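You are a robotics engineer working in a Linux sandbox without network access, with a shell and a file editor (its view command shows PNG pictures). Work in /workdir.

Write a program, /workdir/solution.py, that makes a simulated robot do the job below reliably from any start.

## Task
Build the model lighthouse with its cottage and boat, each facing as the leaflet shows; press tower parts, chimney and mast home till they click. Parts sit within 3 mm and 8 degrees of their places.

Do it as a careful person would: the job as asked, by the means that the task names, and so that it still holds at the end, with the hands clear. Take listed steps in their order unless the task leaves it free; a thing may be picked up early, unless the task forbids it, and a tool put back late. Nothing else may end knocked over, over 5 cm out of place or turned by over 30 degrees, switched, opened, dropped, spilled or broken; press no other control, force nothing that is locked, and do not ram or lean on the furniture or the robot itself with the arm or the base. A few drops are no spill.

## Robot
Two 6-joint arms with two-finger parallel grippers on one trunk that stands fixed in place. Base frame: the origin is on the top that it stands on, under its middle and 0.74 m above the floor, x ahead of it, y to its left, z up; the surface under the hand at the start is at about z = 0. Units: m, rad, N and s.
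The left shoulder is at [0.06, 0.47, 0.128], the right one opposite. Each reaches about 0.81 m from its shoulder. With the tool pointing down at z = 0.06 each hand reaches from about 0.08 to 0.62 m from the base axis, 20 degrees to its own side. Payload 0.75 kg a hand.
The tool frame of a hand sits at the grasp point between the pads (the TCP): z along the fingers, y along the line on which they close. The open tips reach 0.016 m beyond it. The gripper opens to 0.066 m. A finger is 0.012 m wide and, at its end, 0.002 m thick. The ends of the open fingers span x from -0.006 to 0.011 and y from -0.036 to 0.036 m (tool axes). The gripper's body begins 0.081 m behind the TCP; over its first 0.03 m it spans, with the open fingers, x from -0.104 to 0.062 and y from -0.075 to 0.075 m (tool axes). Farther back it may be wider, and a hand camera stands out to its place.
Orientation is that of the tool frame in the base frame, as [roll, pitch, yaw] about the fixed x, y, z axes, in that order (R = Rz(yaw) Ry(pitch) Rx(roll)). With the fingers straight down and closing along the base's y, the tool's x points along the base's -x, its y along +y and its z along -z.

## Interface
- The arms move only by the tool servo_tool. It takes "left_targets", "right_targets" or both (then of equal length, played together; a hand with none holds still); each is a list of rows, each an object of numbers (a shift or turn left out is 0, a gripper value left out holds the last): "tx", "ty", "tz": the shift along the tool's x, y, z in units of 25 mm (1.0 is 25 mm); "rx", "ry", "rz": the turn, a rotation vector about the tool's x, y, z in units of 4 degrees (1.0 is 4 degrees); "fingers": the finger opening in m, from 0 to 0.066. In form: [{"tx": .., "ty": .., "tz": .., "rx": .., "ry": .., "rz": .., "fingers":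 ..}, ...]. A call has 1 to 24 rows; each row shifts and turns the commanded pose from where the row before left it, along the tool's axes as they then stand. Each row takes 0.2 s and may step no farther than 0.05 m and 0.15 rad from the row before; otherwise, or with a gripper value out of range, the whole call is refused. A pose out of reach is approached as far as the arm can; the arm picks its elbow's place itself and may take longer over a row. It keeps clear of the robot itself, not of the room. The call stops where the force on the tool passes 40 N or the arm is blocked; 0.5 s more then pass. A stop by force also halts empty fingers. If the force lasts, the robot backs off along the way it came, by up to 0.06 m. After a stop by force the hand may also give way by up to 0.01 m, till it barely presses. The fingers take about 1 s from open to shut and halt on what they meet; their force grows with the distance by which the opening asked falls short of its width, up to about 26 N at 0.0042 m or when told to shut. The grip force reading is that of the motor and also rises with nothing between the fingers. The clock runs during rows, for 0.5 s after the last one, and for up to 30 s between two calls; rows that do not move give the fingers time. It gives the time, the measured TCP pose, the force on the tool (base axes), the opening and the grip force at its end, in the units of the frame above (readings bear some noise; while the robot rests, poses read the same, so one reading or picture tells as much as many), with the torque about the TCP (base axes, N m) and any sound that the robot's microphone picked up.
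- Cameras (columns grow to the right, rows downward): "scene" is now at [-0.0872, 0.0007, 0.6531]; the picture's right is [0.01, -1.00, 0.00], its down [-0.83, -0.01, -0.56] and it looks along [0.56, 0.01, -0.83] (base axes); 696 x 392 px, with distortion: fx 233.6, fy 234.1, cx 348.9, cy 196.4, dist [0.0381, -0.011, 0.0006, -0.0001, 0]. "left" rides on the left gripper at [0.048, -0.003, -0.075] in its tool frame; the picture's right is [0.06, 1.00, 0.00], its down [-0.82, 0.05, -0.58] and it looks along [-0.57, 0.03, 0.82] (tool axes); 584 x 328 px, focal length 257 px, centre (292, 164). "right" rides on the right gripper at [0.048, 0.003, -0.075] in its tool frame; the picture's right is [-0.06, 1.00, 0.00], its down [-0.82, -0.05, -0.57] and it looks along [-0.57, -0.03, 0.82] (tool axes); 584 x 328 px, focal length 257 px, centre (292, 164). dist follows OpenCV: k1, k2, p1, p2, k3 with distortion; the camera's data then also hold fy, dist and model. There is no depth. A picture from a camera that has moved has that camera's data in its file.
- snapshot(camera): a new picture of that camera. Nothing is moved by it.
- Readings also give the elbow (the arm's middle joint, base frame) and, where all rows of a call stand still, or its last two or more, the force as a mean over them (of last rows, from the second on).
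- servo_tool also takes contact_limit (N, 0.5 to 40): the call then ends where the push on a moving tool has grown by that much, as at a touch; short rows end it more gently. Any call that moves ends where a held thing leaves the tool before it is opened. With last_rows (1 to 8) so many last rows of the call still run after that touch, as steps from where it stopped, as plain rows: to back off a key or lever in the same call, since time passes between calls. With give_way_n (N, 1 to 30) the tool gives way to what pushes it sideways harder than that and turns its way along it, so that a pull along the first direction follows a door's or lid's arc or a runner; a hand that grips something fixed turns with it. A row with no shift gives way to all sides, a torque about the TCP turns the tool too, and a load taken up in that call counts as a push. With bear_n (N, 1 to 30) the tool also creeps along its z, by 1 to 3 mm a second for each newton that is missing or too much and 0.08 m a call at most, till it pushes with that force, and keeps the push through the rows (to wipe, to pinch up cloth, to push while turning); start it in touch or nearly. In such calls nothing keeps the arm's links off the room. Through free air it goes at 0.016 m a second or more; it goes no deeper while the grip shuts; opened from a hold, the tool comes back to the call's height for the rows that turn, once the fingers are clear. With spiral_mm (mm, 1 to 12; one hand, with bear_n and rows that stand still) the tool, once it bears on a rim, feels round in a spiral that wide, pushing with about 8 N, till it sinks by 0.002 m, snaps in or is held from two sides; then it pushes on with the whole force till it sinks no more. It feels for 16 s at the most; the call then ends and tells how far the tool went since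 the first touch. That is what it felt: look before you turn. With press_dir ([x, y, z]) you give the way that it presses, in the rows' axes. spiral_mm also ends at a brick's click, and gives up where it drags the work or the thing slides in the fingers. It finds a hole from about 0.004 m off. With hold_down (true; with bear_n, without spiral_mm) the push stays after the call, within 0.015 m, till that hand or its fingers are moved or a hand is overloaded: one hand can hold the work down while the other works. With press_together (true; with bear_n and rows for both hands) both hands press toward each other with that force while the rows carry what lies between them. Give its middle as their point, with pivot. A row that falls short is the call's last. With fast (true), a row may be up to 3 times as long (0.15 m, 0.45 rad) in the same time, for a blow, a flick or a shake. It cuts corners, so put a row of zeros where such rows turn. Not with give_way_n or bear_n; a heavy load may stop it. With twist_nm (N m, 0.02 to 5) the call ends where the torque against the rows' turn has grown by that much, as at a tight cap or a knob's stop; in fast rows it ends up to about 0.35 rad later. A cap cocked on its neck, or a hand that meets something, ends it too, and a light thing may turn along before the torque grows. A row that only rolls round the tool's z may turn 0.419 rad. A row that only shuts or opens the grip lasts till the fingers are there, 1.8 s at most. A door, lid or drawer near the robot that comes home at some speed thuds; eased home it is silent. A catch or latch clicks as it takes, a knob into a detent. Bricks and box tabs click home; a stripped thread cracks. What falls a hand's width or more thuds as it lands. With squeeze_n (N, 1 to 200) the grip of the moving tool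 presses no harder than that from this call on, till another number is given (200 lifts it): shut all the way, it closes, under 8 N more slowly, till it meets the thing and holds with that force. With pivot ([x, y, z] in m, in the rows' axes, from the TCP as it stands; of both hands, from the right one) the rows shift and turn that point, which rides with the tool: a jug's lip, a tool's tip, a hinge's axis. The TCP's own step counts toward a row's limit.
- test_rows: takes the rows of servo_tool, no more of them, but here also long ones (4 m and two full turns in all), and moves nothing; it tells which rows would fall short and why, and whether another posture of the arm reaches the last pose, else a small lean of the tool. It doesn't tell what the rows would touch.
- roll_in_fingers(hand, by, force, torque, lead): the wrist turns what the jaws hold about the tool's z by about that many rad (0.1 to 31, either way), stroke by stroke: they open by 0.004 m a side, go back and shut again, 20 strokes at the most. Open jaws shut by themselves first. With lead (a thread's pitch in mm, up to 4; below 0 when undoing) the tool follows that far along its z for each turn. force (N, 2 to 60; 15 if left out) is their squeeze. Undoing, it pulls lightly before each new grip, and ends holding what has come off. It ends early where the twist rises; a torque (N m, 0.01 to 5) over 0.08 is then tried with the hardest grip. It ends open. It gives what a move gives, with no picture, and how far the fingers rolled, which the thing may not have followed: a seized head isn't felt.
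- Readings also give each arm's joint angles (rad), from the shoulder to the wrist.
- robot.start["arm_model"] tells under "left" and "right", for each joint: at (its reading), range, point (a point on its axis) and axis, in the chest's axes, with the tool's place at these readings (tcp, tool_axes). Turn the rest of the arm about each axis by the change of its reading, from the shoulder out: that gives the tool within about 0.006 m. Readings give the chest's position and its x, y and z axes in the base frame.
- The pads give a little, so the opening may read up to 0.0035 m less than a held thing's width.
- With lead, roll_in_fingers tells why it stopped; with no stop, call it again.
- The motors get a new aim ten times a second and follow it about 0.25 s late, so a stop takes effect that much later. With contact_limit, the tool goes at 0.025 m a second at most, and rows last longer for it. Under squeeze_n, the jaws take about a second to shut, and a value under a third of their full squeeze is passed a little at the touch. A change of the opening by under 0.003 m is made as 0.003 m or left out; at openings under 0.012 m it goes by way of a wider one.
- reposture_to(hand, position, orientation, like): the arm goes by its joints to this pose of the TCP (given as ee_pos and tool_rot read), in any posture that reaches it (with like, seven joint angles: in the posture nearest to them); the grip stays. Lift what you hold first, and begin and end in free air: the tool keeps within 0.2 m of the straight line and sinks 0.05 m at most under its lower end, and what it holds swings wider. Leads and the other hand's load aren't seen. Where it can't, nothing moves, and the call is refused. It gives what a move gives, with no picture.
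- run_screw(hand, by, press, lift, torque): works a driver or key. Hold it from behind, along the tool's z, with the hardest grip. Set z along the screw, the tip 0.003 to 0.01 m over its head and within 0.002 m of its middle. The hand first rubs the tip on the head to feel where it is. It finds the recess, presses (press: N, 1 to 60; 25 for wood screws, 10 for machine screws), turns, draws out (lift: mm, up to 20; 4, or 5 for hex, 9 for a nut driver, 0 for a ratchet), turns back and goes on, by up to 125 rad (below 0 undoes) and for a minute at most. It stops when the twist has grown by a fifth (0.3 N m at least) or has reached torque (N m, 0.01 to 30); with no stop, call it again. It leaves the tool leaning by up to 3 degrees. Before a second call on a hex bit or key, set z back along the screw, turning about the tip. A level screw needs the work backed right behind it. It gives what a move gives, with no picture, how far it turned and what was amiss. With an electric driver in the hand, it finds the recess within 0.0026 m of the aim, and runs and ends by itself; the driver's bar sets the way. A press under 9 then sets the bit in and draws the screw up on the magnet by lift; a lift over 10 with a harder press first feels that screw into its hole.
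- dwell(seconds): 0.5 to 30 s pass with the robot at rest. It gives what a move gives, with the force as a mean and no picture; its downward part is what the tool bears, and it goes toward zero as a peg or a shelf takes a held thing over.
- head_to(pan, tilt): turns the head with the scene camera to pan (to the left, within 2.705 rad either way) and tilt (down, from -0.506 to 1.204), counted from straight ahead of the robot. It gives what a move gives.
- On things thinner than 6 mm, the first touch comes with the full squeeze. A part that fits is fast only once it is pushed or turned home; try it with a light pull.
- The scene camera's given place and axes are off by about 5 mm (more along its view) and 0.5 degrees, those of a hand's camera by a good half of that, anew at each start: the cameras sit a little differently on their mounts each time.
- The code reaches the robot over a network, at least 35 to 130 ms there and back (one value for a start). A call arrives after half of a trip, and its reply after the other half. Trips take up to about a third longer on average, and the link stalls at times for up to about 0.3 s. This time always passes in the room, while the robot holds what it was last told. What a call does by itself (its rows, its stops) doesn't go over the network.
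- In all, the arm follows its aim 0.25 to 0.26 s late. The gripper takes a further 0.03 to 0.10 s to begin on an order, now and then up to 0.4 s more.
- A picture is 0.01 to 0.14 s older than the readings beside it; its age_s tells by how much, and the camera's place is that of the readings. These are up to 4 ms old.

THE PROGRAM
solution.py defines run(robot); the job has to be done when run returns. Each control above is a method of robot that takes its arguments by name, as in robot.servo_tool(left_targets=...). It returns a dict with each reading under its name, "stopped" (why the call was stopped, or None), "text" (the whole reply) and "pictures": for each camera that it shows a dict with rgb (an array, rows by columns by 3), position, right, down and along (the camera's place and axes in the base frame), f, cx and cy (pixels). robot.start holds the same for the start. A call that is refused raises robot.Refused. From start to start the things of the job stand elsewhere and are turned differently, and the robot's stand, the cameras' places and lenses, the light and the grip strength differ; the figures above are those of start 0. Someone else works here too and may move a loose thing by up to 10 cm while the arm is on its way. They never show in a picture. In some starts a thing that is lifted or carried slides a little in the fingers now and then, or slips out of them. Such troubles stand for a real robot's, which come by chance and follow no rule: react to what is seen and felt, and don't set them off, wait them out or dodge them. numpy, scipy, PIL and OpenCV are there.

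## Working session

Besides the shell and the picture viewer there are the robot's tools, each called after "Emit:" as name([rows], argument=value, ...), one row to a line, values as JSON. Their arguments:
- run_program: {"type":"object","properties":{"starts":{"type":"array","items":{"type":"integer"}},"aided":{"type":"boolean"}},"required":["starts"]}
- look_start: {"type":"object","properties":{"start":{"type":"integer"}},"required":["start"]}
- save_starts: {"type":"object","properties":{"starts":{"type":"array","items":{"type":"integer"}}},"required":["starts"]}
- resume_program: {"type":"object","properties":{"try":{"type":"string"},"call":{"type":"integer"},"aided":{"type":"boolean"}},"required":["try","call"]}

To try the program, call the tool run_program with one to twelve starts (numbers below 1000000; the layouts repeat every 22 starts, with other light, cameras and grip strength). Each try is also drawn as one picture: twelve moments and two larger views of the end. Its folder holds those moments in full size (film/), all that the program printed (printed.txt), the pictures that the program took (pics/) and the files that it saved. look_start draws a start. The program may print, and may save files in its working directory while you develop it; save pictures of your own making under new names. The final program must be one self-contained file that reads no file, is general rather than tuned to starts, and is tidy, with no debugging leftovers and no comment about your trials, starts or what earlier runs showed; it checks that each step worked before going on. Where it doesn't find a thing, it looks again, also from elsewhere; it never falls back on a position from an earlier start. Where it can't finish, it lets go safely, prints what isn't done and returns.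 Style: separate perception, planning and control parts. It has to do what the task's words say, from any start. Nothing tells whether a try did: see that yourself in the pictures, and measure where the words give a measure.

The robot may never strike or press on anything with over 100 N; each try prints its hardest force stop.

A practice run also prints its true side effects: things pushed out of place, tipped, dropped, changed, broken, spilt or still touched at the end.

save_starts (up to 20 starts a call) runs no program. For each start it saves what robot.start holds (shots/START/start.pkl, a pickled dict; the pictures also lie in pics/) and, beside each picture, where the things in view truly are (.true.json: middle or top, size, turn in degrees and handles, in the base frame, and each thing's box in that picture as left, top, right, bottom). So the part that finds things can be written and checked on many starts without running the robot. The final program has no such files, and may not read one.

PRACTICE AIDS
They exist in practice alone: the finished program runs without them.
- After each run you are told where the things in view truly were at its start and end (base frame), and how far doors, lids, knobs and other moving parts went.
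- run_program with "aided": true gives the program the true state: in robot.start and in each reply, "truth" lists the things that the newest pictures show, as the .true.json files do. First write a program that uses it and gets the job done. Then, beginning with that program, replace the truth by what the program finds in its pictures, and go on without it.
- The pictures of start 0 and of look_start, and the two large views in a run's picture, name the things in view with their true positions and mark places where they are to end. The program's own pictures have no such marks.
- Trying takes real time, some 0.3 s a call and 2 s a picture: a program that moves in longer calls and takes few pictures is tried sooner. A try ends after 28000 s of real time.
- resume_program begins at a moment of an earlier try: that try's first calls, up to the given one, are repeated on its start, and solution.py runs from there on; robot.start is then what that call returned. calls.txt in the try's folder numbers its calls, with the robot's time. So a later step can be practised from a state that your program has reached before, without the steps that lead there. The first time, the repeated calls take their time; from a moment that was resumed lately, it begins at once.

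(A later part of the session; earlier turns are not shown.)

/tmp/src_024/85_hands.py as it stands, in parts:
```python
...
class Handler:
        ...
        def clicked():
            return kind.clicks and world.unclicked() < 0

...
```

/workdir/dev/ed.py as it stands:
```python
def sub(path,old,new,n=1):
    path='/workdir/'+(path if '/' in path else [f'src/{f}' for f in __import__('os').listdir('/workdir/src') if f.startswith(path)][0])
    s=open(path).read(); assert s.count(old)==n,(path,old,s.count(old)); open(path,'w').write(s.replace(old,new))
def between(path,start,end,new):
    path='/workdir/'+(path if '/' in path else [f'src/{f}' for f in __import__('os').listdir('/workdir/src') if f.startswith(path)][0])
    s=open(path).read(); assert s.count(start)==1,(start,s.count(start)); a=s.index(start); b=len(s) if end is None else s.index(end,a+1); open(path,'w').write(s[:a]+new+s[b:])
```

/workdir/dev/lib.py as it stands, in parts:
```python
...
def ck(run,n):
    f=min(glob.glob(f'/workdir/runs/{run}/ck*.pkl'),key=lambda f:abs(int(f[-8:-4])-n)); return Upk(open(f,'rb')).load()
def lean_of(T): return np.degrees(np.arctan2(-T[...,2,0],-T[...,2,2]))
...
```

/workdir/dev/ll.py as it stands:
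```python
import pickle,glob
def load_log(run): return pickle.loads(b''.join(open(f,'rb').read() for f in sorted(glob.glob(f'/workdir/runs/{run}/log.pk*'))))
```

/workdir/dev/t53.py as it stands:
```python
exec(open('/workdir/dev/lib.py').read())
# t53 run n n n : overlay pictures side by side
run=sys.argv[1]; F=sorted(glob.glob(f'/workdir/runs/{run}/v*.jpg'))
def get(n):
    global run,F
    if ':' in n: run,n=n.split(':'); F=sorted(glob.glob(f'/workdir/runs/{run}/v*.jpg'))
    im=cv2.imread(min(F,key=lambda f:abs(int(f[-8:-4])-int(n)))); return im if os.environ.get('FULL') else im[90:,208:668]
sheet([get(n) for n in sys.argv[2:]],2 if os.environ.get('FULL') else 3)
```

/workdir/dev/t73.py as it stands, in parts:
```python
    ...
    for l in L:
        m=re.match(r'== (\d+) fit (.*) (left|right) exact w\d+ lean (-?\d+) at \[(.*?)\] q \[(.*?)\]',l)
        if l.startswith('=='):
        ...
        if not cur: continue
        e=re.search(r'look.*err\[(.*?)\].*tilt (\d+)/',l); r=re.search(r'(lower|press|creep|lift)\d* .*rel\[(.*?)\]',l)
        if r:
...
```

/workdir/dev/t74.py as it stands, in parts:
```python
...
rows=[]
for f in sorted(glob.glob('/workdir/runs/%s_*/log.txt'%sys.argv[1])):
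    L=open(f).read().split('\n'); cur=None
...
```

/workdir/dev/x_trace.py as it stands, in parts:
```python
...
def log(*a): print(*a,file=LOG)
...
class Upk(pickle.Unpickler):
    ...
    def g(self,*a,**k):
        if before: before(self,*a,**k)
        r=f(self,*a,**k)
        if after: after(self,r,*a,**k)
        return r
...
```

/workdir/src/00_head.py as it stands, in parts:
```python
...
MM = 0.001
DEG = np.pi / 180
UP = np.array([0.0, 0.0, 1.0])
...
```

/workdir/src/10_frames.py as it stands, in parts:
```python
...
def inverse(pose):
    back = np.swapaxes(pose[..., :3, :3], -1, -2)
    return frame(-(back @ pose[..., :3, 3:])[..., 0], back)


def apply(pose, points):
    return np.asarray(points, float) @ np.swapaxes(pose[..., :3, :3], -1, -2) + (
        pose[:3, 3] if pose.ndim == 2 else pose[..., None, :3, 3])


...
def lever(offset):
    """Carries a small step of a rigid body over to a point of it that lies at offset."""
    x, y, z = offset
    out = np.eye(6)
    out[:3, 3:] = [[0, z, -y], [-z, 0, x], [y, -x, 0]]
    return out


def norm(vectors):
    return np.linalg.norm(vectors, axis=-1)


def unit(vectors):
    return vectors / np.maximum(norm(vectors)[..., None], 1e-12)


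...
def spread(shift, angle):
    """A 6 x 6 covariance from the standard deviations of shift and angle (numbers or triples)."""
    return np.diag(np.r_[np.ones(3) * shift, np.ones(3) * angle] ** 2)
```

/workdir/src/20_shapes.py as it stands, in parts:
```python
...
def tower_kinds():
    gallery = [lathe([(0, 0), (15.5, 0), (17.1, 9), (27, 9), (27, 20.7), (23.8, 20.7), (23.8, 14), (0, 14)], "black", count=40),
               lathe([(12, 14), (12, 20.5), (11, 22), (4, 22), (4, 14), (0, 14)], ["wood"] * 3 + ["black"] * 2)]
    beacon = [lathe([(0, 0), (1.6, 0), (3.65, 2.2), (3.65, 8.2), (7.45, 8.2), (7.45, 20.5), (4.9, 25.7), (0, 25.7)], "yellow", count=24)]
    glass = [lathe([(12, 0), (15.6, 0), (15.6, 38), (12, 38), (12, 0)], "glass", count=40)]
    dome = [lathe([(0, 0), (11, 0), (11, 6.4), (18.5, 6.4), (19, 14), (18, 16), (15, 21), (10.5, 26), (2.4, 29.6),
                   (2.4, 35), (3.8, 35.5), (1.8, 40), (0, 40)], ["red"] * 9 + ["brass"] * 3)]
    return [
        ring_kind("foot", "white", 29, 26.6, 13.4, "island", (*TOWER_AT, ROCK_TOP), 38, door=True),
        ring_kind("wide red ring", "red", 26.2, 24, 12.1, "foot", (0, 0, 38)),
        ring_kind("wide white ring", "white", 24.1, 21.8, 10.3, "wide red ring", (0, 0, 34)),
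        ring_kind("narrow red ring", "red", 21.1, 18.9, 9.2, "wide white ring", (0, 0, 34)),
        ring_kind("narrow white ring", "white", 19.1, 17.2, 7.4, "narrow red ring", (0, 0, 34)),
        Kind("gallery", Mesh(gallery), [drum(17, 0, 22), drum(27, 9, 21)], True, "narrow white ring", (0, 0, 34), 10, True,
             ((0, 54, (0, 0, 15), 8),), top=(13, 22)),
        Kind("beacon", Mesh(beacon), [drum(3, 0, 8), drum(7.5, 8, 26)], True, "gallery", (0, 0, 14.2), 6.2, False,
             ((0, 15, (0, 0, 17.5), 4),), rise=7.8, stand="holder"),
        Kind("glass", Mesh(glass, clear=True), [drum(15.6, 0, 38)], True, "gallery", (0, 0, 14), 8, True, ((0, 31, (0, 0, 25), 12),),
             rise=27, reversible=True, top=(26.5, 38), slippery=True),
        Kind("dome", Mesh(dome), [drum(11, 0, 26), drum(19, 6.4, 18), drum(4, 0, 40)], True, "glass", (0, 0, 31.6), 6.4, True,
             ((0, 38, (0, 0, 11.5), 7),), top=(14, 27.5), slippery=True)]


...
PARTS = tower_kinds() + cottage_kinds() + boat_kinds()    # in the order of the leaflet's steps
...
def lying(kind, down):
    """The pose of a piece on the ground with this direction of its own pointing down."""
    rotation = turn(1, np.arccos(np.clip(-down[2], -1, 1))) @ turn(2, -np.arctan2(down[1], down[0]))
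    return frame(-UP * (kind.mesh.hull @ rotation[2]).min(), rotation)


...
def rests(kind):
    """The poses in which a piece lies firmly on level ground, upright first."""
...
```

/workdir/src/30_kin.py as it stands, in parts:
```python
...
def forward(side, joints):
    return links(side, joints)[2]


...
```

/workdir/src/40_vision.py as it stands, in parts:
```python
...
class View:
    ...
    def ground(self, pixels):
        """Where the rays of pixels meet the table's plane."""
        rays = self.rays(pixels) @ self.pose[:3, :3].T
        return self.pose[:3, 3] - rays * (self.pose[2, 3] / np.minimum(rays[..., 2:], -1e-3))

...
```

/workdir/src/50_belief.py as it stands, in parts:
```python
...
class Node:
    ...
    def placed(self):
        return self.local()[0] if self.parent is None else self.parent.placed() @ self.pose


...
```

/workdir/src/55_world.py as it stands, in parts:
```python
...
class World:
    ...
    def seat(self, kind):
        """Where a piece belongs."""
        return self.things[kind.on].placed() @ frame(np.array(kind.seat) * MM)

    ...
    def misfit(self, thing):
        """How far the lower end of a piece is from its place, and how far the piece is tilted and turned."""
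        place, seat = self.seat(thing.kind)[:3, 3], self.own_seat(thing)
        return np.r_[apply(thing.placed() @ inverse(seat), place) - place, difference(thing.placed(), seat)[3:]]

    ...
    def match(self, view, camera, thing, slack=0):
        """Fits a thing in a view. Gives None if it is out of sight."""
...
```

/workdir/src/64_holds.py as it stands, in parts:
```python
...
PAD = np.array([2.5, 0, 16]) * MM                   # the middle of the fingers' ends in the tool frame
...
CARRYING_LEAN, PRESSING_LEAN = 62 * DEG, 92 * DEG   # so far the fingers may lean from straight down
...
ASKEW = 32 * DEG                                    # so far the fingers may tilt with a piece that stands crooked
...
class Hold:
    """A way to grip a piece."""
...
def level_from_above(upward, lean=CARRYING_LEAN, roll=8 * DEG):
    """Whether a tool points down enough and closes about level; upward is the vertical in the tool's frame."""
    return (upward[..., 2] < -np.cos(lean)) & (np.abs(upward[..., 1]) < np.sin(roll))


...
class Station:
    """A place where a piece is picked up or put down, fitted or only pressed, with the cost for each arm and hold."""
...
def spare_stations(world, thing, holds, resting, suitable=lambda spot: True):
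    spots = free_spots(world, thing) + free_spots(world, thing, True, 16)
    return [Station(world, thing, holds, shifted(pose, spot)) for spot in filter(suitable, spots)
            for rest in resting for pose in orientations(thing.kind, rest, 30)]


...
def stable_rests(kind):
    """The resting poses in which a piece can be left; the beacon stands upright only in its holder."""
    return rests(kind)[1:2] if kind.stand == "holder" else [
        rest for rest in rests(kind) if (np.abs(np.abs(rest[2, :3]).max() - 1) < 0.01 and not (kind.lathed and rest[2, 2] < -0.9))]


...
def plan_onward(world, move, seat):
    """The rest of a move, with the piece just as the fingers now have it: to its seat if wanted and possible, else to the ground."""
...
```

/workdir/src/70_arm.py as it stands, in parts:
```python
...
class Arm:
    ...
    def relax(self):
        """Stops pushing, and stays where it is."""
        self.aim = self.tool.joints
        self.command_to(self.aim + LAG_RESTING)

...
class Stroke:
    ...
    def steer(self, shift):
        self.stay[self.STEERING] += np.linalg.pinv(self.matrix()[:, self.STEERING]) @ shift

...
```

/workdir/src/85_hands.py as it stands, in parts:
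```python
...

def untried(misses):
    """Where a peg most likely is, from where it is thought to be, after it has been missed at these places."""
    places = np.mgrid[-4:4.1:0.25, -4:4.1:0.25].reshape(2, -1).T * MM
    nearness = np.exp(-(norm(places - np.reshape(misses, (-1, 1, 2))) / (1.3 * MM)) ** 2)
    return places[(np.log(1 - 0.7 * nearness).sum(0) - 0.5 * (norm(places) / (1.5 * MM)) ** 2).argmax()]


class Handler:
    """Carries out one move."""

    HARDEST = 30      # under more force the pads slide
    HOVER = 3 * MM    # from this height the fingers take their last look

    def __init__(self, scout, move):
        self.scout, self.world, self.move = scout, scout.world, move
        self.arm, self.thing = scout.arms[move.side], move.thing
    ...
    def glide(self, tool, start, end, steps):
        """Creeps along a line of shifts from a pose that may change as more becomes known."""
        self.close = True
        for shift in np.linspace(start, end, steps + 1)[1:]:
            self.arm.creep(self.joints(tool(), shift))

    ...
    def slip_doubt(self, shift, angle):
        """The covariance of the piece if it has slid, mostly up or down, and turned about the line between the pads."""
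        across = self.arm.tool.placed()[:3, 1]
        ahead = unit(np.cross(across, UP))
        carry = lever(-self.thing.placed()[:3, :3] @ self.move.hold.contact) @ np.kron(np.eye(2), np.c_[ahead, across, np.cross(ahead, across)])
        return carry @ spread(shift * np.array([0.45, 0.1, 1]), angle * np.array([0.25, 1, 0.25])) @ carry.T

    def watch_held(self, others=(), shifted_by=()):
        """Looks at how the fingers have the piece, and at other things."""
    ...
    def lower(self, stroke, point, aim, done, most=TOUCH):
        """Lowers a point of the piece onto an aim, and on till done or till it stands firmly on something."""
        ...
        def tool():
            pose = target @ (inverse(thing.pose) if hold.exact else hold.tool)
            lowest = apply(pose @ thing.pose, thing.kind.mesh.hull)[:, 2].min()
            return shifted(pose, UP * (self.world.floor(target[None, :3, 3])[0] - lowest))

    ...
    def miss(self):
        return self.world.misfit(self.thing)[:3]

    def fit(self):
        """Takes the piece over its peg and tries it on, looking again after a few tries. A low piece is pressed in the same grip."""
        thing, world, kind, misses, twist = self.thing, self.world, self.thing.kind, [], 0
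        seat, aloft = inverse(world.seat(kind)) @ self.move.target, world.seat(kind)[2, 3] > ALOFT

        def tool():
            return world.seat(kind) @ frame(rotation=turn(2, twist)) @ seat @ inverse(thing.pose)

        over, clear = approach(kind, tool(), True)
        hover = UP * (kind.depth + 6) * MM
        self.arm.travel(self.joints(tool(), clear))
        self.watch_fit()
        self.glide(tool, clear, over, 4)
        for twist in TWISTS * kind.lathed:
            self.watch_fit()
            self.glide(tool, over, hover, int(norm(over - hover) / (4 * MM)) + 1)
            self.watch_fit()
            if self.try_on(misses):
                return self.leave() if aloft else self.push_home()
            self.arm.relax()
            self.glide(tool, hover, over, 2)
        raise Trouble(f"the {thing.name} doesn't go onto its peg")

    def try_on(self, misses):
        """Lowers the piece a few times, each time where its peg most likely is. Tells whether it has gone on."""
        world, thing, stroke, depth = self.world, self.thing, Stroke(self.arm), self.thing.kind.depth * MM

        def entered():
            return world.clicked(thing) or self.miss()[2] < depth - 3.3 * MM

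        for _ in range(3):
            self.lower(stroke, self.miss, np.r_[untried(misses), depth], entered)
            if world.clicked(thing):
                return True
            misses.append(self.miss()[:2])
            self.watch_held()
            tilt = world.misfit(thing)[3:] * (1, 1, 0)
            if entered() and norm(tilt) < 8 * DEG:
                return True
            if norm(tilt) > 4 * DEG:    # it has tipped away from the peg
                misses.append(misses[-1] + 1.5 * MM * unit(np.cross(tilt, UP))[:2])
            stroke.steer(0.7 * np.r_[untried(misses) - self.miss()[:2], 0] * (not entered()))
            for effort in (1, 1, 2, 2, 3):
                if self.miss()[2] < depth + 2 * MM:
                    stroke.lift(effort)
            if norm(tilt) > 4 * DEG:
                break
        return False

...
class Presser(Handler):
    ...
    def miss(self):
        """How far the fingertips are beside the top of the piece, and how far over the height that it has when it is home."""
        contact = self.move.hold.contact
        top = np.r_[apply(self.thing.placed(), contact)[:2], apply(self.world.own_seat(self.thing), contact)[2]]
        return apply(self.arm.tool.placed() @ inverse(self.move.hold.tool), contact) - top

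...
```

View /workdir/pics/a.png

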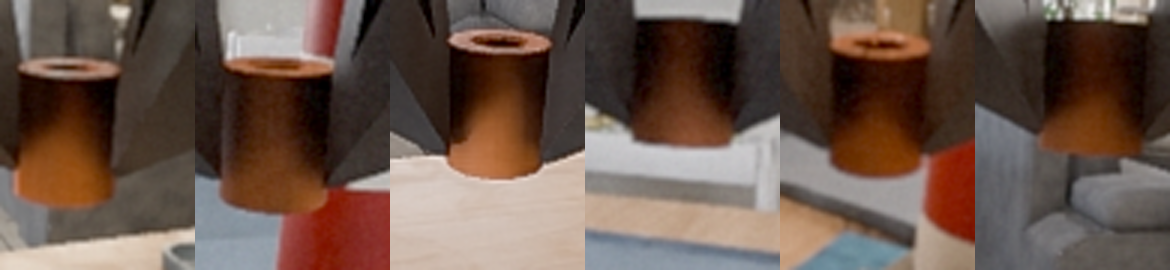

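```bash
cd /workdir; cat > /tmp/e.py <<'E'
from ed import *
sub('20','[(0, 0), (1.6, 0), (3.65, 2.2), (3.65, 8.2), (7.45, 8.2), (7.45, 20.5), (4.9, 25.7), (0, 25.7)]','[(0, 0), (2.7, 0), (3.65, 1.5), (3.65, 7.5), (7.45, 7.5), (7.45, 20.1), (4.9, 24.1), (0, 25.8)]')
between('85','def untried(misses):','class Handler:','''def untried(misses):
    """Where a peg most likely is, from where it is thought to be, after it has been missed.

    Each miss is a place and the direction, if any, in which the piece tipped there: away from the peg.
    """
    places = np.mgrid[-4:4.1:0.25, -4:4.1:0.25].reshape(2, -1).T * MM
    chances = np.exp(-0.5 * (norm(places) / (1.5 * MM)) ** 2)
    for place, tipped in misses:
        chances *= 1 - 0.7 * np.exp(-(norm(places - place) / (1.3 * MM)) ** 2)
        chances *= 1 - 0.6 * np.tanh((places - place) @ tipped / MM + 0.5)
    return places[chances.argmax()]


''')
between('85','''        def entered():
            return world.clicked(thing) or self.miss()[2] < depth - 3.3 * MM
''','''            stroke.steer(0.7 * np.r_''','''        def entered():
            return world.clicked(thing) or self.miss()[2] < depth - 3.3 * MM

        def astray():
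            return abs(self.miss()[2] - depth) < MM and norm(self.miss()[:2] - untried(misses)) > 1.8 * MM

        for _ in range(3):
            self.lower(stroke, self.miss, np.r_[untried(misses), depth], lambda: entered() or astray())
            if world.clicked(thing):
                return True
            place = self.miss()[:2]
            self.watch_held()
            tilt = world.misfit(thing)[3:] * (1, 1, 0)
            if entered() and norm(tilt) < 8 * DEG:
                return True
            misses.append((place, unit(np.cross(tilt, UP))[:2] * (norm(tilt) > 4 * DEG)))
''')
sub('85','''            self.arm.relax()
            self.glide(tool, hover, over, 2)
''','''            self.arm.relax()
            if not level_from_above(tool()[2, :3], CARRYING_LEAN + 10 * DEG, ASKEW):
                break
            self.glide(tool, hover, over, 2)
''')
E
PYTHONPATH=dev python3 /tmp/e.py; sed -n '/def try_on/,/def leave/p' src/85_hands.py; cat dev/ed.py
```

```text
    def try_on(self, misses):
        """Lowers the piece a few times, each time where its peg most likely is. Tells whether it has gone on."""
        world, thing, stroke, depth = self.world, self.thing, Stroke(self.arm), self.thing.kind.depth * MM

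        def entered():
            return world.clicked(thing) or self.miss()[2] < depth - 3.3 * MM

        def astray():
            return abs(self.miss()[2] - depth) < MM and norm(self.miss()[:2] - untried(misses)) > 1.8 * MM

        for _ in range(3):
            self.lower(stroke, self.miss, np.r_[untried(misses), depth], lambda: entered() or astray())
            if world.clicked(thing):
                return True
            place = self.miss()[:2]
            self.watch_held()
            tilt = world.misfit(thing)[3:] * (1, 1, 0)
            if entered() and norm(tilt) < 8 * DEG:
                return True
            misses.append((place, unit(np.cross(tilt, UP))[:2] * (norm(tilt) > 4 * DEG)))
            stroke.steer(0.7 * np.r_[untried(misses) - self.miss()[:2], 0] * (not entered()))
            for effort in (1, 1, 2, 2, 3):
                if self.miss()[2] < depth + 2 * MM:
                    stroke.lift(effort)
            if norm(tilt) > 4 * DEG:
                break
        return False

    def leave(self):
def sub(path,old,new,n=1):
    path='/workdir/'+(path if '/' in path else [f'src/{f}' for f in __import__('os').listdir('/workdir/src') if f.startswith(path)][0])
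    s=open(path).read(); assert s.count(old)==n,(path,old,s.count(old)); open(path,'w').write(s.replace(old,new))
def between(path,start,end,new):
    path='/workdir/'+(path if '/' in path else [f'src/{f}' for f in __import__('os').listdir('/workdir/src') if f.startswith(path)][0])
    s=open(path).read(); assert s.count(start)==1,(start,s.count(start)); a=s.index(start); b=len(s) if end is None else s.index(end,a+1); open(path,'w').write(s[:a]+new+s[b:])
```

```bash
cd /workdir; cat > /tmp/e.py <<'E'
from ed import *
between('64','def plan_onward(','        for station in stations:','''def plan_onward(world, move, seat):
    """The rest of a move, with the piece just as the fingers now have it: to its seat if wanted and possible, else to the ground.

    A piece that has turned too far in the fingers is put down tilted; it turns back as it lands.
    """
    thing, side, kind = move.thing, move.side, move.thing.kind
    hold, best_rest = Hold(inverse(thing.pose), move.hold.contact, move.hold.width, True, 0), stable_rests(kind)[:1]

    def on_ground(resting, *tilts):
        turns = Rotation.from_rotvec(np.outer(tilts, hold.tool[:3, 1]), degrees=True)
        return spare_stations(world, thing, [hold], [lying(kind, down) for rest in resting for down in turns.apply(-rest[2, :3])])

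    for way in [None] * seat + [(best_rest, 0), (best_rest, 15, -15), (best_rest, 28, -28), (rests(kind), 0),
                                ([thing.placed()], 0, 30, -30)]:
        stations = [Station(world, thing, [hold], world.seat(kind), True)] if way is None else on_ground(*way)
''')
E
PYTHONPATH=dev python3 /tmp/e.py; cd dev; export OMP_NUM_THREADS=1 OPENBLAS_NUM_THREADS=1; cat x9.py; python3 - <<'E'
exec(open('/workdir/dev/lib.py').read())
j=ck('039_start59',579); t=time.time(); m=plan_onward(j.world,j.handler.move,False); T=m.target@m.hold.tool; print(time.time()-t,m.target[:3,3],np.degrees(np.arccos(m.target[2,2])),lean_of(T),T[2,1])
M=[]
for p in((1.9,1.2),None,None,None):
    p=untried(M) if p is None else np.array(p)*MM; print(p/MM); M.append((p,np.array((.82,.57))))
E
for f in 0.45 0.2; do for a in "039_start59 462 100" "039_start48 494 80" "039_start61 165 75" "039_start61 364 62"; do X="
import inspect
def sd(self,shift,angle):
    across = self.arm.tool.placed()[:3, 1]; ahead = unit(np.cross(across, UP))
    carry = lever(-self.thing.placed()[:3, :3] @ self.move.hold.contact) @ np.kron(np.eye(2), np.c_[ahead, across, np.cross(ahead, across)])
    return carry @ spread(shift * np.array([$f, 0.1, 1]), angle * np.array([0.25, 1, 0.25])) @ carry.T
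Handler.slip_doubt=sd
_lo=Handler.lower
Handler.lower=lambda s,st,p,a,d,*m:_lo(s,st,p,a,lambda:s.miss()[2]<(s.thing.kind.depth-3.3)*MM,*m)" python3 t65.py $a | awk '/fit/{f=1} f' | grep -o 'err\[.*\]' | tr -d 'er\n'; echo; done; done
```

```text
RESUME=('032_start8',1349); CAP=1600; CAP_S=1800
def FIX(job):
    for t in job.world.things.values(): t.faced=False; t.faintest=POOR_FIT/(1+t.kind.mesh.clear)
    pend=job.pending
    job.__class__.pending=lambda s,f=job.__class__.pending:[k for k in f(s) if k.name=='chimney']
    Scout.review=lambda s:0
exec(open('/workdir/dev/x_trace.py').read())
3.620809316635132 [ 0.599 -0.388  0.008] 14.97444624876119 57.88108002496335 -0.05817959080466848
[1.9 1.2]
[-0.25  0.  ]
[-1.   -1.25]
[-2.25 -0.5 ]
[-0.6 0.4 0.4][-0.6 0.7 0.6][-0.2 0.5 1.2][-1.7 -1.1 1.5][-1.5 -0.4 0.4][-2.2 -0.8 0.2][-3.3 -1.5 0.2][-2.9 -1.5 0.6][-3.5 -1.4 1.1][-2.3 -1.0 0.6][-2.7 -0.5 0.8][-2.3 -1.0 0.1]
[-1.1 -0.1 1.4][-0.6 0.3 1.5][-0.3 -0.7 1.1][-0.5 -0.5 1.4][-1.9 -2.5 0.8][-1.4 -2.5 0.4][-1.3 -2.4 -0.1][-1.2 -0.5 0.7][-1.2 -0.6 0.1]
[-0.0 -1.0 1.1][-1.0 -0.9 0.7][-0.5 -1.1 0.9][-2.2 -1.1 1.6][-1.4 -1.9 1.3][-2.0 -1.9 1.3][-2.8 -2.3 3.2]
[-1.1 -0.7 1.1][-0.5 -1.2 1.0][-0.6 -1.6 1.3][-1.3 -1.2 1.8][-2.6 -2.6 2.0][-2.3 -1.9 2.0][-1.5 -1.4 1.6]
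[-0.6 0.4 0.4][-0.6 0.7 0.6][-0.2 0.5 1.2][-1.0 -0.7 1.1][-1.0 0.0 0.2][-1.8 -0.4 0.1][-2.8 -1.5 0.1][-2.3 -1.5 0.4][-3.0 -1.5 1.0][-2.3 -1.2 0.6][-2.7 -0.7 0.9][-2.3 -1.2 0.2]
[-1.1 -0.1 1.4][-0.6 0.3 1.5][-0.3 -0.7 1.1][-0.5 -0.5 2.0][-1.9 -2.5 1.1][-1.3 -2.5 0.6][-1.4 -2.7 -0.2][-1.4 -1.0 0.6][-1.4 -0.9 0.0]
[-0.0 -1.0 1.1][-1.0 -0.9 0.7][-0.5 -1.1 0.9][-2.6 -1.6 1.9][-1.9 -2.4 1.4][-2.3 -2.4 1.4][-3.4 -2.9 3.4]
[-1.1 -0.7 1.1][-0.5 -1.2 1.0][-0.6 -1.6 1.3][-1.5 -1.4 1.9][-2.7 -3.0 2.2][-2.5 -2.4 2.3][-1.8 -2.0 1.9]
```

```bash
cd /workdir/dev; export OMP_NUM_THREADS=1 OPENBLAS_NUM_THREADS=1
for f in 0.45 0.25; do (for a in "039_start59 462 100" "039_start48 494 80" "039_start61 165 75" "039_start61 364 62"; do X="
def sd(self,shift,angle):
    across = self.arm.tool.placed()[:3, 1]; ahead = unit(np.cross(across, UP))
    piv=np.r_[apply(self.thing.placed(),self.move.hold.contact)[:2],apply(self.arm.tool.placed(),PAD)[2]]
    carry = lever(self.thing.placed()[:3, 3]-piv) @ np.kron(np.eye(2), np.c_[ahead, across, np.cross(ahead, across)])
    return carry @ spread(shift * np.array([$f, 0.1, 1]), angle * np.array([0.25, 1, 0.25])) @ carry.T
Handler.slip_doubt=sd
_lo=Handler.lower
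Handler.lower=lambda s,st,p,a,d,*m:_lo(s,st,p,a,lambda:s.miss()[2]<(s.thing.kind.depth-3.3)*MM,*m)" python3 t65.py $a | awk '/fit/{f=1} f' | grep -o 'err\[.*\]' | tr -d 'er\n'; echo; done); done
```

```text
[-0.6 0.4 0.4][-0.6 0.7 0.6][-0.2 0.5 1.2][-0.8 -0.5 1.0][-1.0 0.0 0.3][-1.8 -0.4 0.1][-3.0 -0.9 0.1][-2.6 -1.1 0.5][-3.3 -1.1 1.1][-1.9 -0.7 0.5][-2.4 -0.3 0.8][-2.1 -0.9 0.1]
[-1.1 -0.1 1.4][-0.6 0.3 1.5][-0.3 -0.7 1.1][0.7 0.6 0.6][-1.9 -2.5 0.7][-1.6 -2.6 0.4][-1.0 -2.1 -0.2][-0.9 -0.4 0.8][-0.9 -0.5 0.2]
[-0.0 -1.0 1.1][-1.0 -0.9 0.7][-0.5 -1.1 0.9][-1.6 -0.5 1.2][-1.1 -1.6 1.2][-1.8 -1.7 1.2][-1.2 -0.6 1.1]
[-1.1 -0.7 1.1][-0.5 -1.2 1.0][-0.6 -1.6 1.3][-0.9 -0.7 1.6][-2.3 -2.3 1.9][-2.1 -1.6 1.9][-1.4 -1.2 1.6]
[-0.6 0.4 0.4][-0.6 0.7 0.6][-0.2 0.5 1.2][-0.1 -0.3 0.7][-0.3 0.3 0.1][-1.3 -0.2 -0.0][-2.5 -0.7 -0.0][-2.2 -0.9 0.5][-2.9 -1.0 1.0][-1.5 -0.5 0.4][-2.1 -0.2 0.8][-1.9 -0.7 0.1]
[-1.1 -0.1 1.4][-0.6 0.3 1.5][-0.3 -0.7 1.1][0.7 0.6 0.6][-1.7 -2.1 0.6][-1.6 -2.3 0.4][-1.0 -1.9 -0.2][-1.0 -0.3 0.8][-0.9 -0.4 0.2]
[-0.0 -1.0 1.1][-1.0 -0.9 0.7][-0.5 -1.1 0.9][-1.6 -0.5 1.2][-1.1 -1.5 1.2][-1.7 -1.6 1.2][-1.2 -0.6 1.1]
[-1.1 -0.7 1.1][-0.5 -1.2 1.0][-0.6 -1.6 1.3][-0.7 -0.6 1.5][-2.2 -2.2 1.8][-2.0 -1.5 1.9][-1.3 -1.1 1.5]
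```

```bash
cd /workdir; cat > /tmp/e.py <<'E'
from ed import *
between('85','    def slip_doubt(','    def watch_held(','''    def slip_doubt(self, shift, angle):
        """The covariance of the piece if it has slid, mostly up or down, and turned between the fingertips."""
        tool, pose = self.arm.tool.placed(), self.thing.placed()
        across, ahead = tool[:3, 1], unit(np.cross(tool[:3, 1], UP))
        pivot = np.r_[apply(pose, self.move.hold.contact)[:2], apply(tool, PAD)[2]]
        carry = lever(pose[:3, 3] - pivot) @ np.kron(np.eye(2), np.c_[ahead, across, np.cross(ahead, across)])
        return carry @ spread(shift * np.array([0.4, 0.1, 1]), angle * np.array([0.25, 1, 0.25])) @ carry.T

''')
E
PYTHONPATH=dev python3 /tmp/e.py; for s in 48 50 51 54 55 56 60 61 63 64; do python3 dev/sm.py 039_start$s -q | cut -c1-150; done | grep -v "inspect\|examine\|press again\|set_down\|survey_t\|review" | head -120
```

```text
# 039_start48
  226 wwr R30   [T252 stopped in row 8 (right hand): the held thing left the tool; the comma]
  494 gallery R40 > 40 x3 p0  islan@508:.38 pop snap pop pop snap
# 039_start50
  1083 boat L35   boat@1094:.00! [T1094 the boat isn't where it was]
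# 039_start51
  41 foot R15   foot@48:.01! [T48 the foot isn't where it was]
  70 foot R20 > 20 x5 p12  islan@103:.38 islan@107:.35 islan@123:.27 islan@127:.29 islan@144:.24 islan@148:.29 islan@172:.29 islan@176:.23 snap
# 039_start54
  973 chimney L-45 > 46 x3 p12  snap
# 039_start55
# 039_start56
  49 foot R15   [T73 stopped in row 8 (right hand): the held thing left the tool; the comma]
# 039_start60
# 039_start61
  165 wwr R30 > 30 x3 p30  snap
# 039_start63
# 039_start64
  1185 boat R42   boat@1200:.33 [T1212 stopped in row 9 (right hand): the held thing left the tool; the comma]
```

```bash
cd /workdir; awk '/fit foot/{f=1} /pick wide red/{f=0} f' runs/039_start51/log.txt | grep "look\|lower9\|!!\|==" | cut -c1-140; cd dev; python3 t73.py | grep foot | cut -c1-220; python3 t53.py 039_start51 103 127 148
```

```text
== 95 fit foot right exact w56 lean 20 at [ 0.481 -0.066  0.054] q [ 0.71  0.7   1.14  0.22  1.03 -0.82]
  look 98 r foot 0.68 islan 0.60  err[-0.2 -2.3 0.7] yaw -0 tilt 1/0
  look 103 r foot 0.72 islan 0.38  err[-0.5 -2.2 1.0] yaw 0 tilt 0/0
  look 107 r foot 0.75 islan 0.35  err[-0.4 -2.6 0.0] yaw -0 tilt 0/0
    113 lower9 e[0.2 0.7 -1.1] lag 1 9 6 -5 4 7 F 5 3 14 op 55.7  rel[0.6 1.4 8.9] tilt 0.2
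    115 lower9 e[-0.0 0.0 0.0] lag 2 12 7 -7 2 10 F -6 -6 12 op 55.7  rel[0.5 1.4 8.8] tilt 0.1
  look 116 r foot 0.70  err[-0.7 -2.4 0.6] yaw -0 tilt 7/7
  look 123 r foot 0.70 islan 0.27  err[-0.7 -3.3 0.4] yaw 0 tilt 0/0
  look 127 r foot 0.72 islan 0.29  err[-0.2 -3.4 0.7] yaw 0 tilt 0/0
    133 lower9 e[-0.1 0.6 -1.1] lag -2 9 1 -9 5 3 F -7 -5 10 op 55.7  rel[0.7 1.1 9.3] tilt 0.5
    135 lower9 e[-0.0 0.0 -0.1] lag -2 11 3 -7 2 5 F -3 -3 12 op 55.7  rel[0.6 1.1 9.2] tilt 0.5
  look 136 r foot 0.73  err[0.1 -3.6 0.7] yaw 1 tilt 6/6
  look 144 r foot 0.68 islan 0.24  err[-0.2 -3.2 0.6] yaw 0 tilt 1/1
  look 148 r foot 0.69 islan 0.29  err[0.2 -3.4 1.1] yaw -0 tilt 1/1
    153 lower9 e[-0.0 0.0 0.0] lag 3 11 -4 -9 1 0 F -6 -5 10 op 55.7  rel[0.3 -2.0 9.5] tilt 0.8
  look 154 r foot 0.68  err[-0.7 -2.9 0.7] yaw 1 tilt 2/1
    163 lower9 e[0.1 0.6 -1.1] lag 0 9 -1 -11 7 14 F -4 -3 10 op 55.7  rel[-0.3 1.4 9.0] tilt 0.7
    167 lower9 e[0.1 0.1 -0.1] lag -1 10 5 -8 2 9 F -7 -5 11 op 55.8  rel[-0.3 2.0 7.6] tilt 0.9
  look 168 r foot 0.42  err[-1.0 -5.7 5.4] yaw 0 tilt 14/6
  look 172 r foot 0.41 islan 0.29  err[-1.8 -5.7 4.1] yaw 2 tilt 9/3
  look 176 r foot 0.44 islan 0.23  err[-1.5 -5.9 4.9] yaw 1 tilt 8/0
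    182 lower9 e[-0.0 -0.0 -0.0] lag -3 12 0 -13 4 2 F -8 -6 11 op 55.8  rel[0.3 1.3 13.1] tilt 0.4
  look 183 r foot 0.41  err[-1.9 -6.2 4.4] yaw 1 tilt 9/1
    187 lower9 e[-0.1 0.1 -0.1] lag -6 11 6 -19 6 13 F 5 3 15 op 55.7  rel[-0.2 1.2 12.8] tilt 0.6
  look 188 r foot 0.46  err[-1.0 -5.1 3.4] yaw 1 tilt 10/3
    195 lower9 e[-0.2 -1.1 -3.1] lag -2 6 3 -20 7 17 F 1 1 9 op 55.7  rel[-0.9 -3.7 4.5] tilt 4.0
  look 196 r foot 0.74  err[-0.5 -3.3 0.8] yaw 4 tilt 2/2
  !! 200  snap
== 207 inspect foot
038:15 97 foot 20 z15 r(1.2 0.5) e(-1.1 -1.5) t2 | z11 r(-1.5 -2.0) e(-1.3 -1.3) t3 2
038:20 84 foot 20 z15 r(0.2 1.6) e(-0.4 -1.1) t1 | z15 r(-0.9 -0.8) e(-1.1 -0.7) t2 2
038:39 85 foot 30 z14 r(0.5 0.4) e(-1.2 -0.7) t11 | z15 r(0.1 -0.9) e(-0.4 -1.1) t2 | z13 r(0.2 -0.2) e(-0.2 -0.7) t4 | z16 r(0.3 -1.0) e(-0.9 -0.3) t1 | z14 r(0.1 0.0) e(-0.4 -0.0) t5 6
038:39 264 foot 35 z18 r(-0.0 -0.2) e(0.6 -1.1) t1 | z14 r(1.0 2.4) e(0.5 -0.6) t3 | z14 r(0.4 1.4) e(0.7 -1.5) t15 | z15 r(0.1 0.2) e(0.1 -1.3) t4 | z12 r(-0.1 -1.2) e(-0.2 -1.7) t6 9
038:4 95 foot 25 z18 r(1.6 2.1) e(0.0 -2.0) t1 | z17 r(-0.2 0.5) e(0.2 -2.0) t7 | z16 r(1.4 -1.0) e(-0.2 -2.7) t0 | z19 r(-0.6 1.4) e(0.1 -2.8) t10 | z19 r(-0.3 1.2) e(0.8 -1.9) t6 8
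039:48 81 foot 25 z21 r(1.8 0.2) e(-0.6 -0.2) t1 | z12 r(-0.9 -0.8) e(-1.0 -0.7) t3 2
039:51 95 foot 20 z17 r(0.5 1.4) e(-0.4 -2.6) t7 | z16 r(0.6 1.1) e(-0.2 -3.4) t6 | z13 r(0.3 -2.0) e(0.2 -3.4) t2 | z12 r(-0.3 2.0) e(-0.7 -2.9) t14 | z16 r(0.3 1.3) e(-1.5 -5.9) t9 7
039:59 83 foot 20 z16 r(-0.7 0.3) e(-0.4 0.1) t1 | z16 r(1.6 -0.0) e(-1.2 0.3) t4 | z12 r(-2.8 -1.4) e(-0.2 0.1) t0 3
```

View /workdir/pics/a.png

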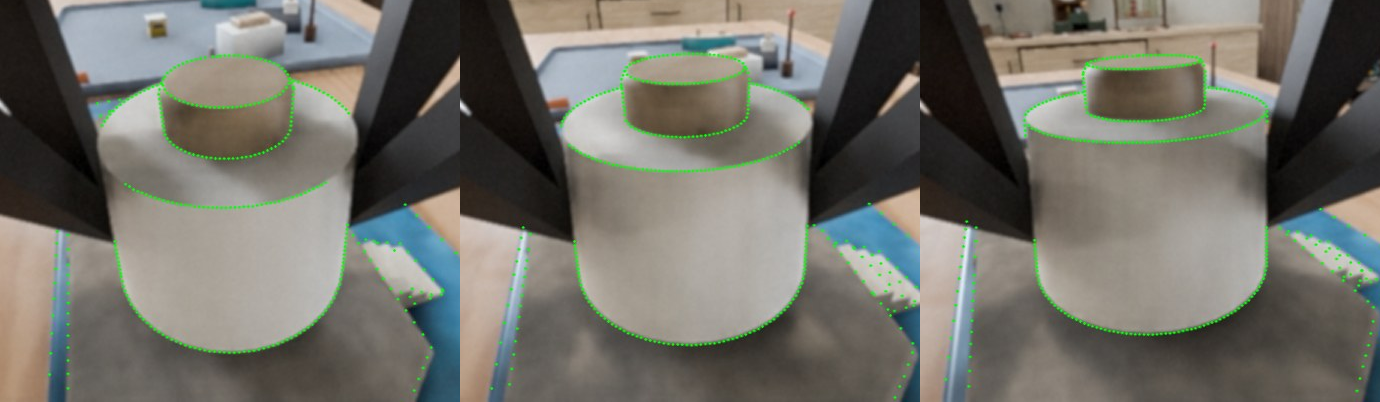

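```bash
cd /workdir/dev; export OMP_NUM_THREADS=1 OPENBLAS_NUM_THREADS=1; cat > t79.py <<'E'
exec(open('/workdir/dev/lib.py').read())
import re
R={}
def ax(side,q):
    T=forward(side,np.array(q.split(),float)); a=unit(np.cross(T[:3,1],UP)); return np.array([a,T[:3,1],UP])
for f in sorted(glob.glob('/workdir/runs/%s_*/log.txt'%sys.argv[1])):
    B=open(f).read().split('\n== ')
    for p,b in zip(B,B[1:]):
        m=re.match(r'(\d+) fit (.*) (left|right) exact w\d+ lean (-?\d+) at \[(.*?)\] q \[(.*?)\]',b); k=re.match(r'(\d+) pick (.*) (left|right) exact w\d+ lean (-?\d+) at \[(.*?)\] q \[(.*?)\]',p)
        if not(m and k) or 'lower' not in b: continue
        E=lambda t:[np.array(e.split(),float) for e in re.findall(r'err\[(.*?)\]',t)]
        e=E(b[:b.index('lower')]); g=E(p)
        if len(e)<3 or len(g)<5: continue
        A,P=ax(m[3],m[6]),ax(k[3],k[6]); R.setdefault(m[2],[]).append(np.r_[(P@g[0])[0],(P@g[-2])[0],(P@g[-1])[0],(A@e[0])[0],(A@e[1])[0],A@e[-1]])
print('ahead: pick first, last, lifted, fit 1, 2, 3; side, up')
for k in PARTS:
    r=np.array(R[k.name]); print('%-18s n%d'%(k.name,len(r)),r.mean(0).round(1),r.std(0)[-3:].round(1))
E
python3 t79.py '03[7-9]'
X='
_cm=colour_match
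def colour_match(v,b):
    r=_cm(v,b)
    if b[0][0] is KINDS["island"].mesh:
        px,pa,_=interior(v,b); t=v.lookup(v.tones(),px); log("look col %.2f"%r,*[(MATERIALS[m],int((pa==m).sum()),np.median(t[pa==m],0).round(2)) for m in np.unique(pa) if (pa==m).sum()>3])
    return r' python3 t65.py 039_start51 70 40 | tail -9
```

```text
ahead: pick first, last, lifted, fit 1, 2, 3; side, up
foot               n41 [-0.5 -0.8 -0.8 -1.5 -1.3 -1.1  0.   0.5] [1.6 0.6 0.4]
wide red ring      n36 [-1.  -1.1 -1.2 -0.9 -0.7 -0.5 -0.  -0.1] [0.7 0.6 0.5]
wide white ring    n35 [-1.  -1.1 -1.  -0.5 -0.6 -0.5  0.   0.6] [0.6 0.5 0.4]
narrow red ring    n35 [-1.1 -1.2 -1.  -0.8 -0.7 -0.7  0.1  0.2] [0.5 0.4 0.4]
narrow white ring  n37 [-0.9 -1.  -0.8 -0.6 -0.6 -0.5 -0.1  0.4] [0.7 0.5 0.6]
gallery            n39 [ 0.  -0.  -0.1 -0.7 -0.5 -0.7  0.   0.7] [1.  0.5 0.6]
beacon             n35 [-0.9 -0.7 -0.6 -0.4 -0.2 -0.1  0.  -1. ] [1.2 0.4 0.7]
glass              n34 [-0.5 -0.6 -0.4 -0.8 -0.7 -0.9  0.   0.5] [0.6 0.4 0.7]
dome               n34 [-0.5 -0.6 -0.   0.2  0.4  0.6  0.   0.4] [0.8 0.5 0.4]
cottage            n36 [-0.5 -0.7 -0.6 -0.2 -0.1 -0.  -0.3  0.1] [0.7 0.7 0.8]
roof               n34 [ 0.1 -0.1  0.  -0.2 -0.1 -0.1 -0.2 -0.4] [0.6 0.3 0.4]
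chimney            n33 [ 0.6  0.6  0.3 -0.1 -0.1  0.  -0.1  0.2] [0.7 0.4 0.4]
boat               n42 [ 0.1  0.  -0.1 -0.6 -0.4 -0.5  0.   0.2] [0.8 0.8 0.5]
wheelhouse         n31 [-0.1 -0.   0.1  0.   0.   0.2 -0.1  0.1] [1.  0.6 0.7]
mast               n31 [-0.  -0.   0.1  0.   0.1  0.3 -0.   0.1] [1.2 0.5 0.6]
FileNotFoundError: [Errno 2] No such file or directory: '/workdir/runs/039_start51/ck0070.pkl'
```

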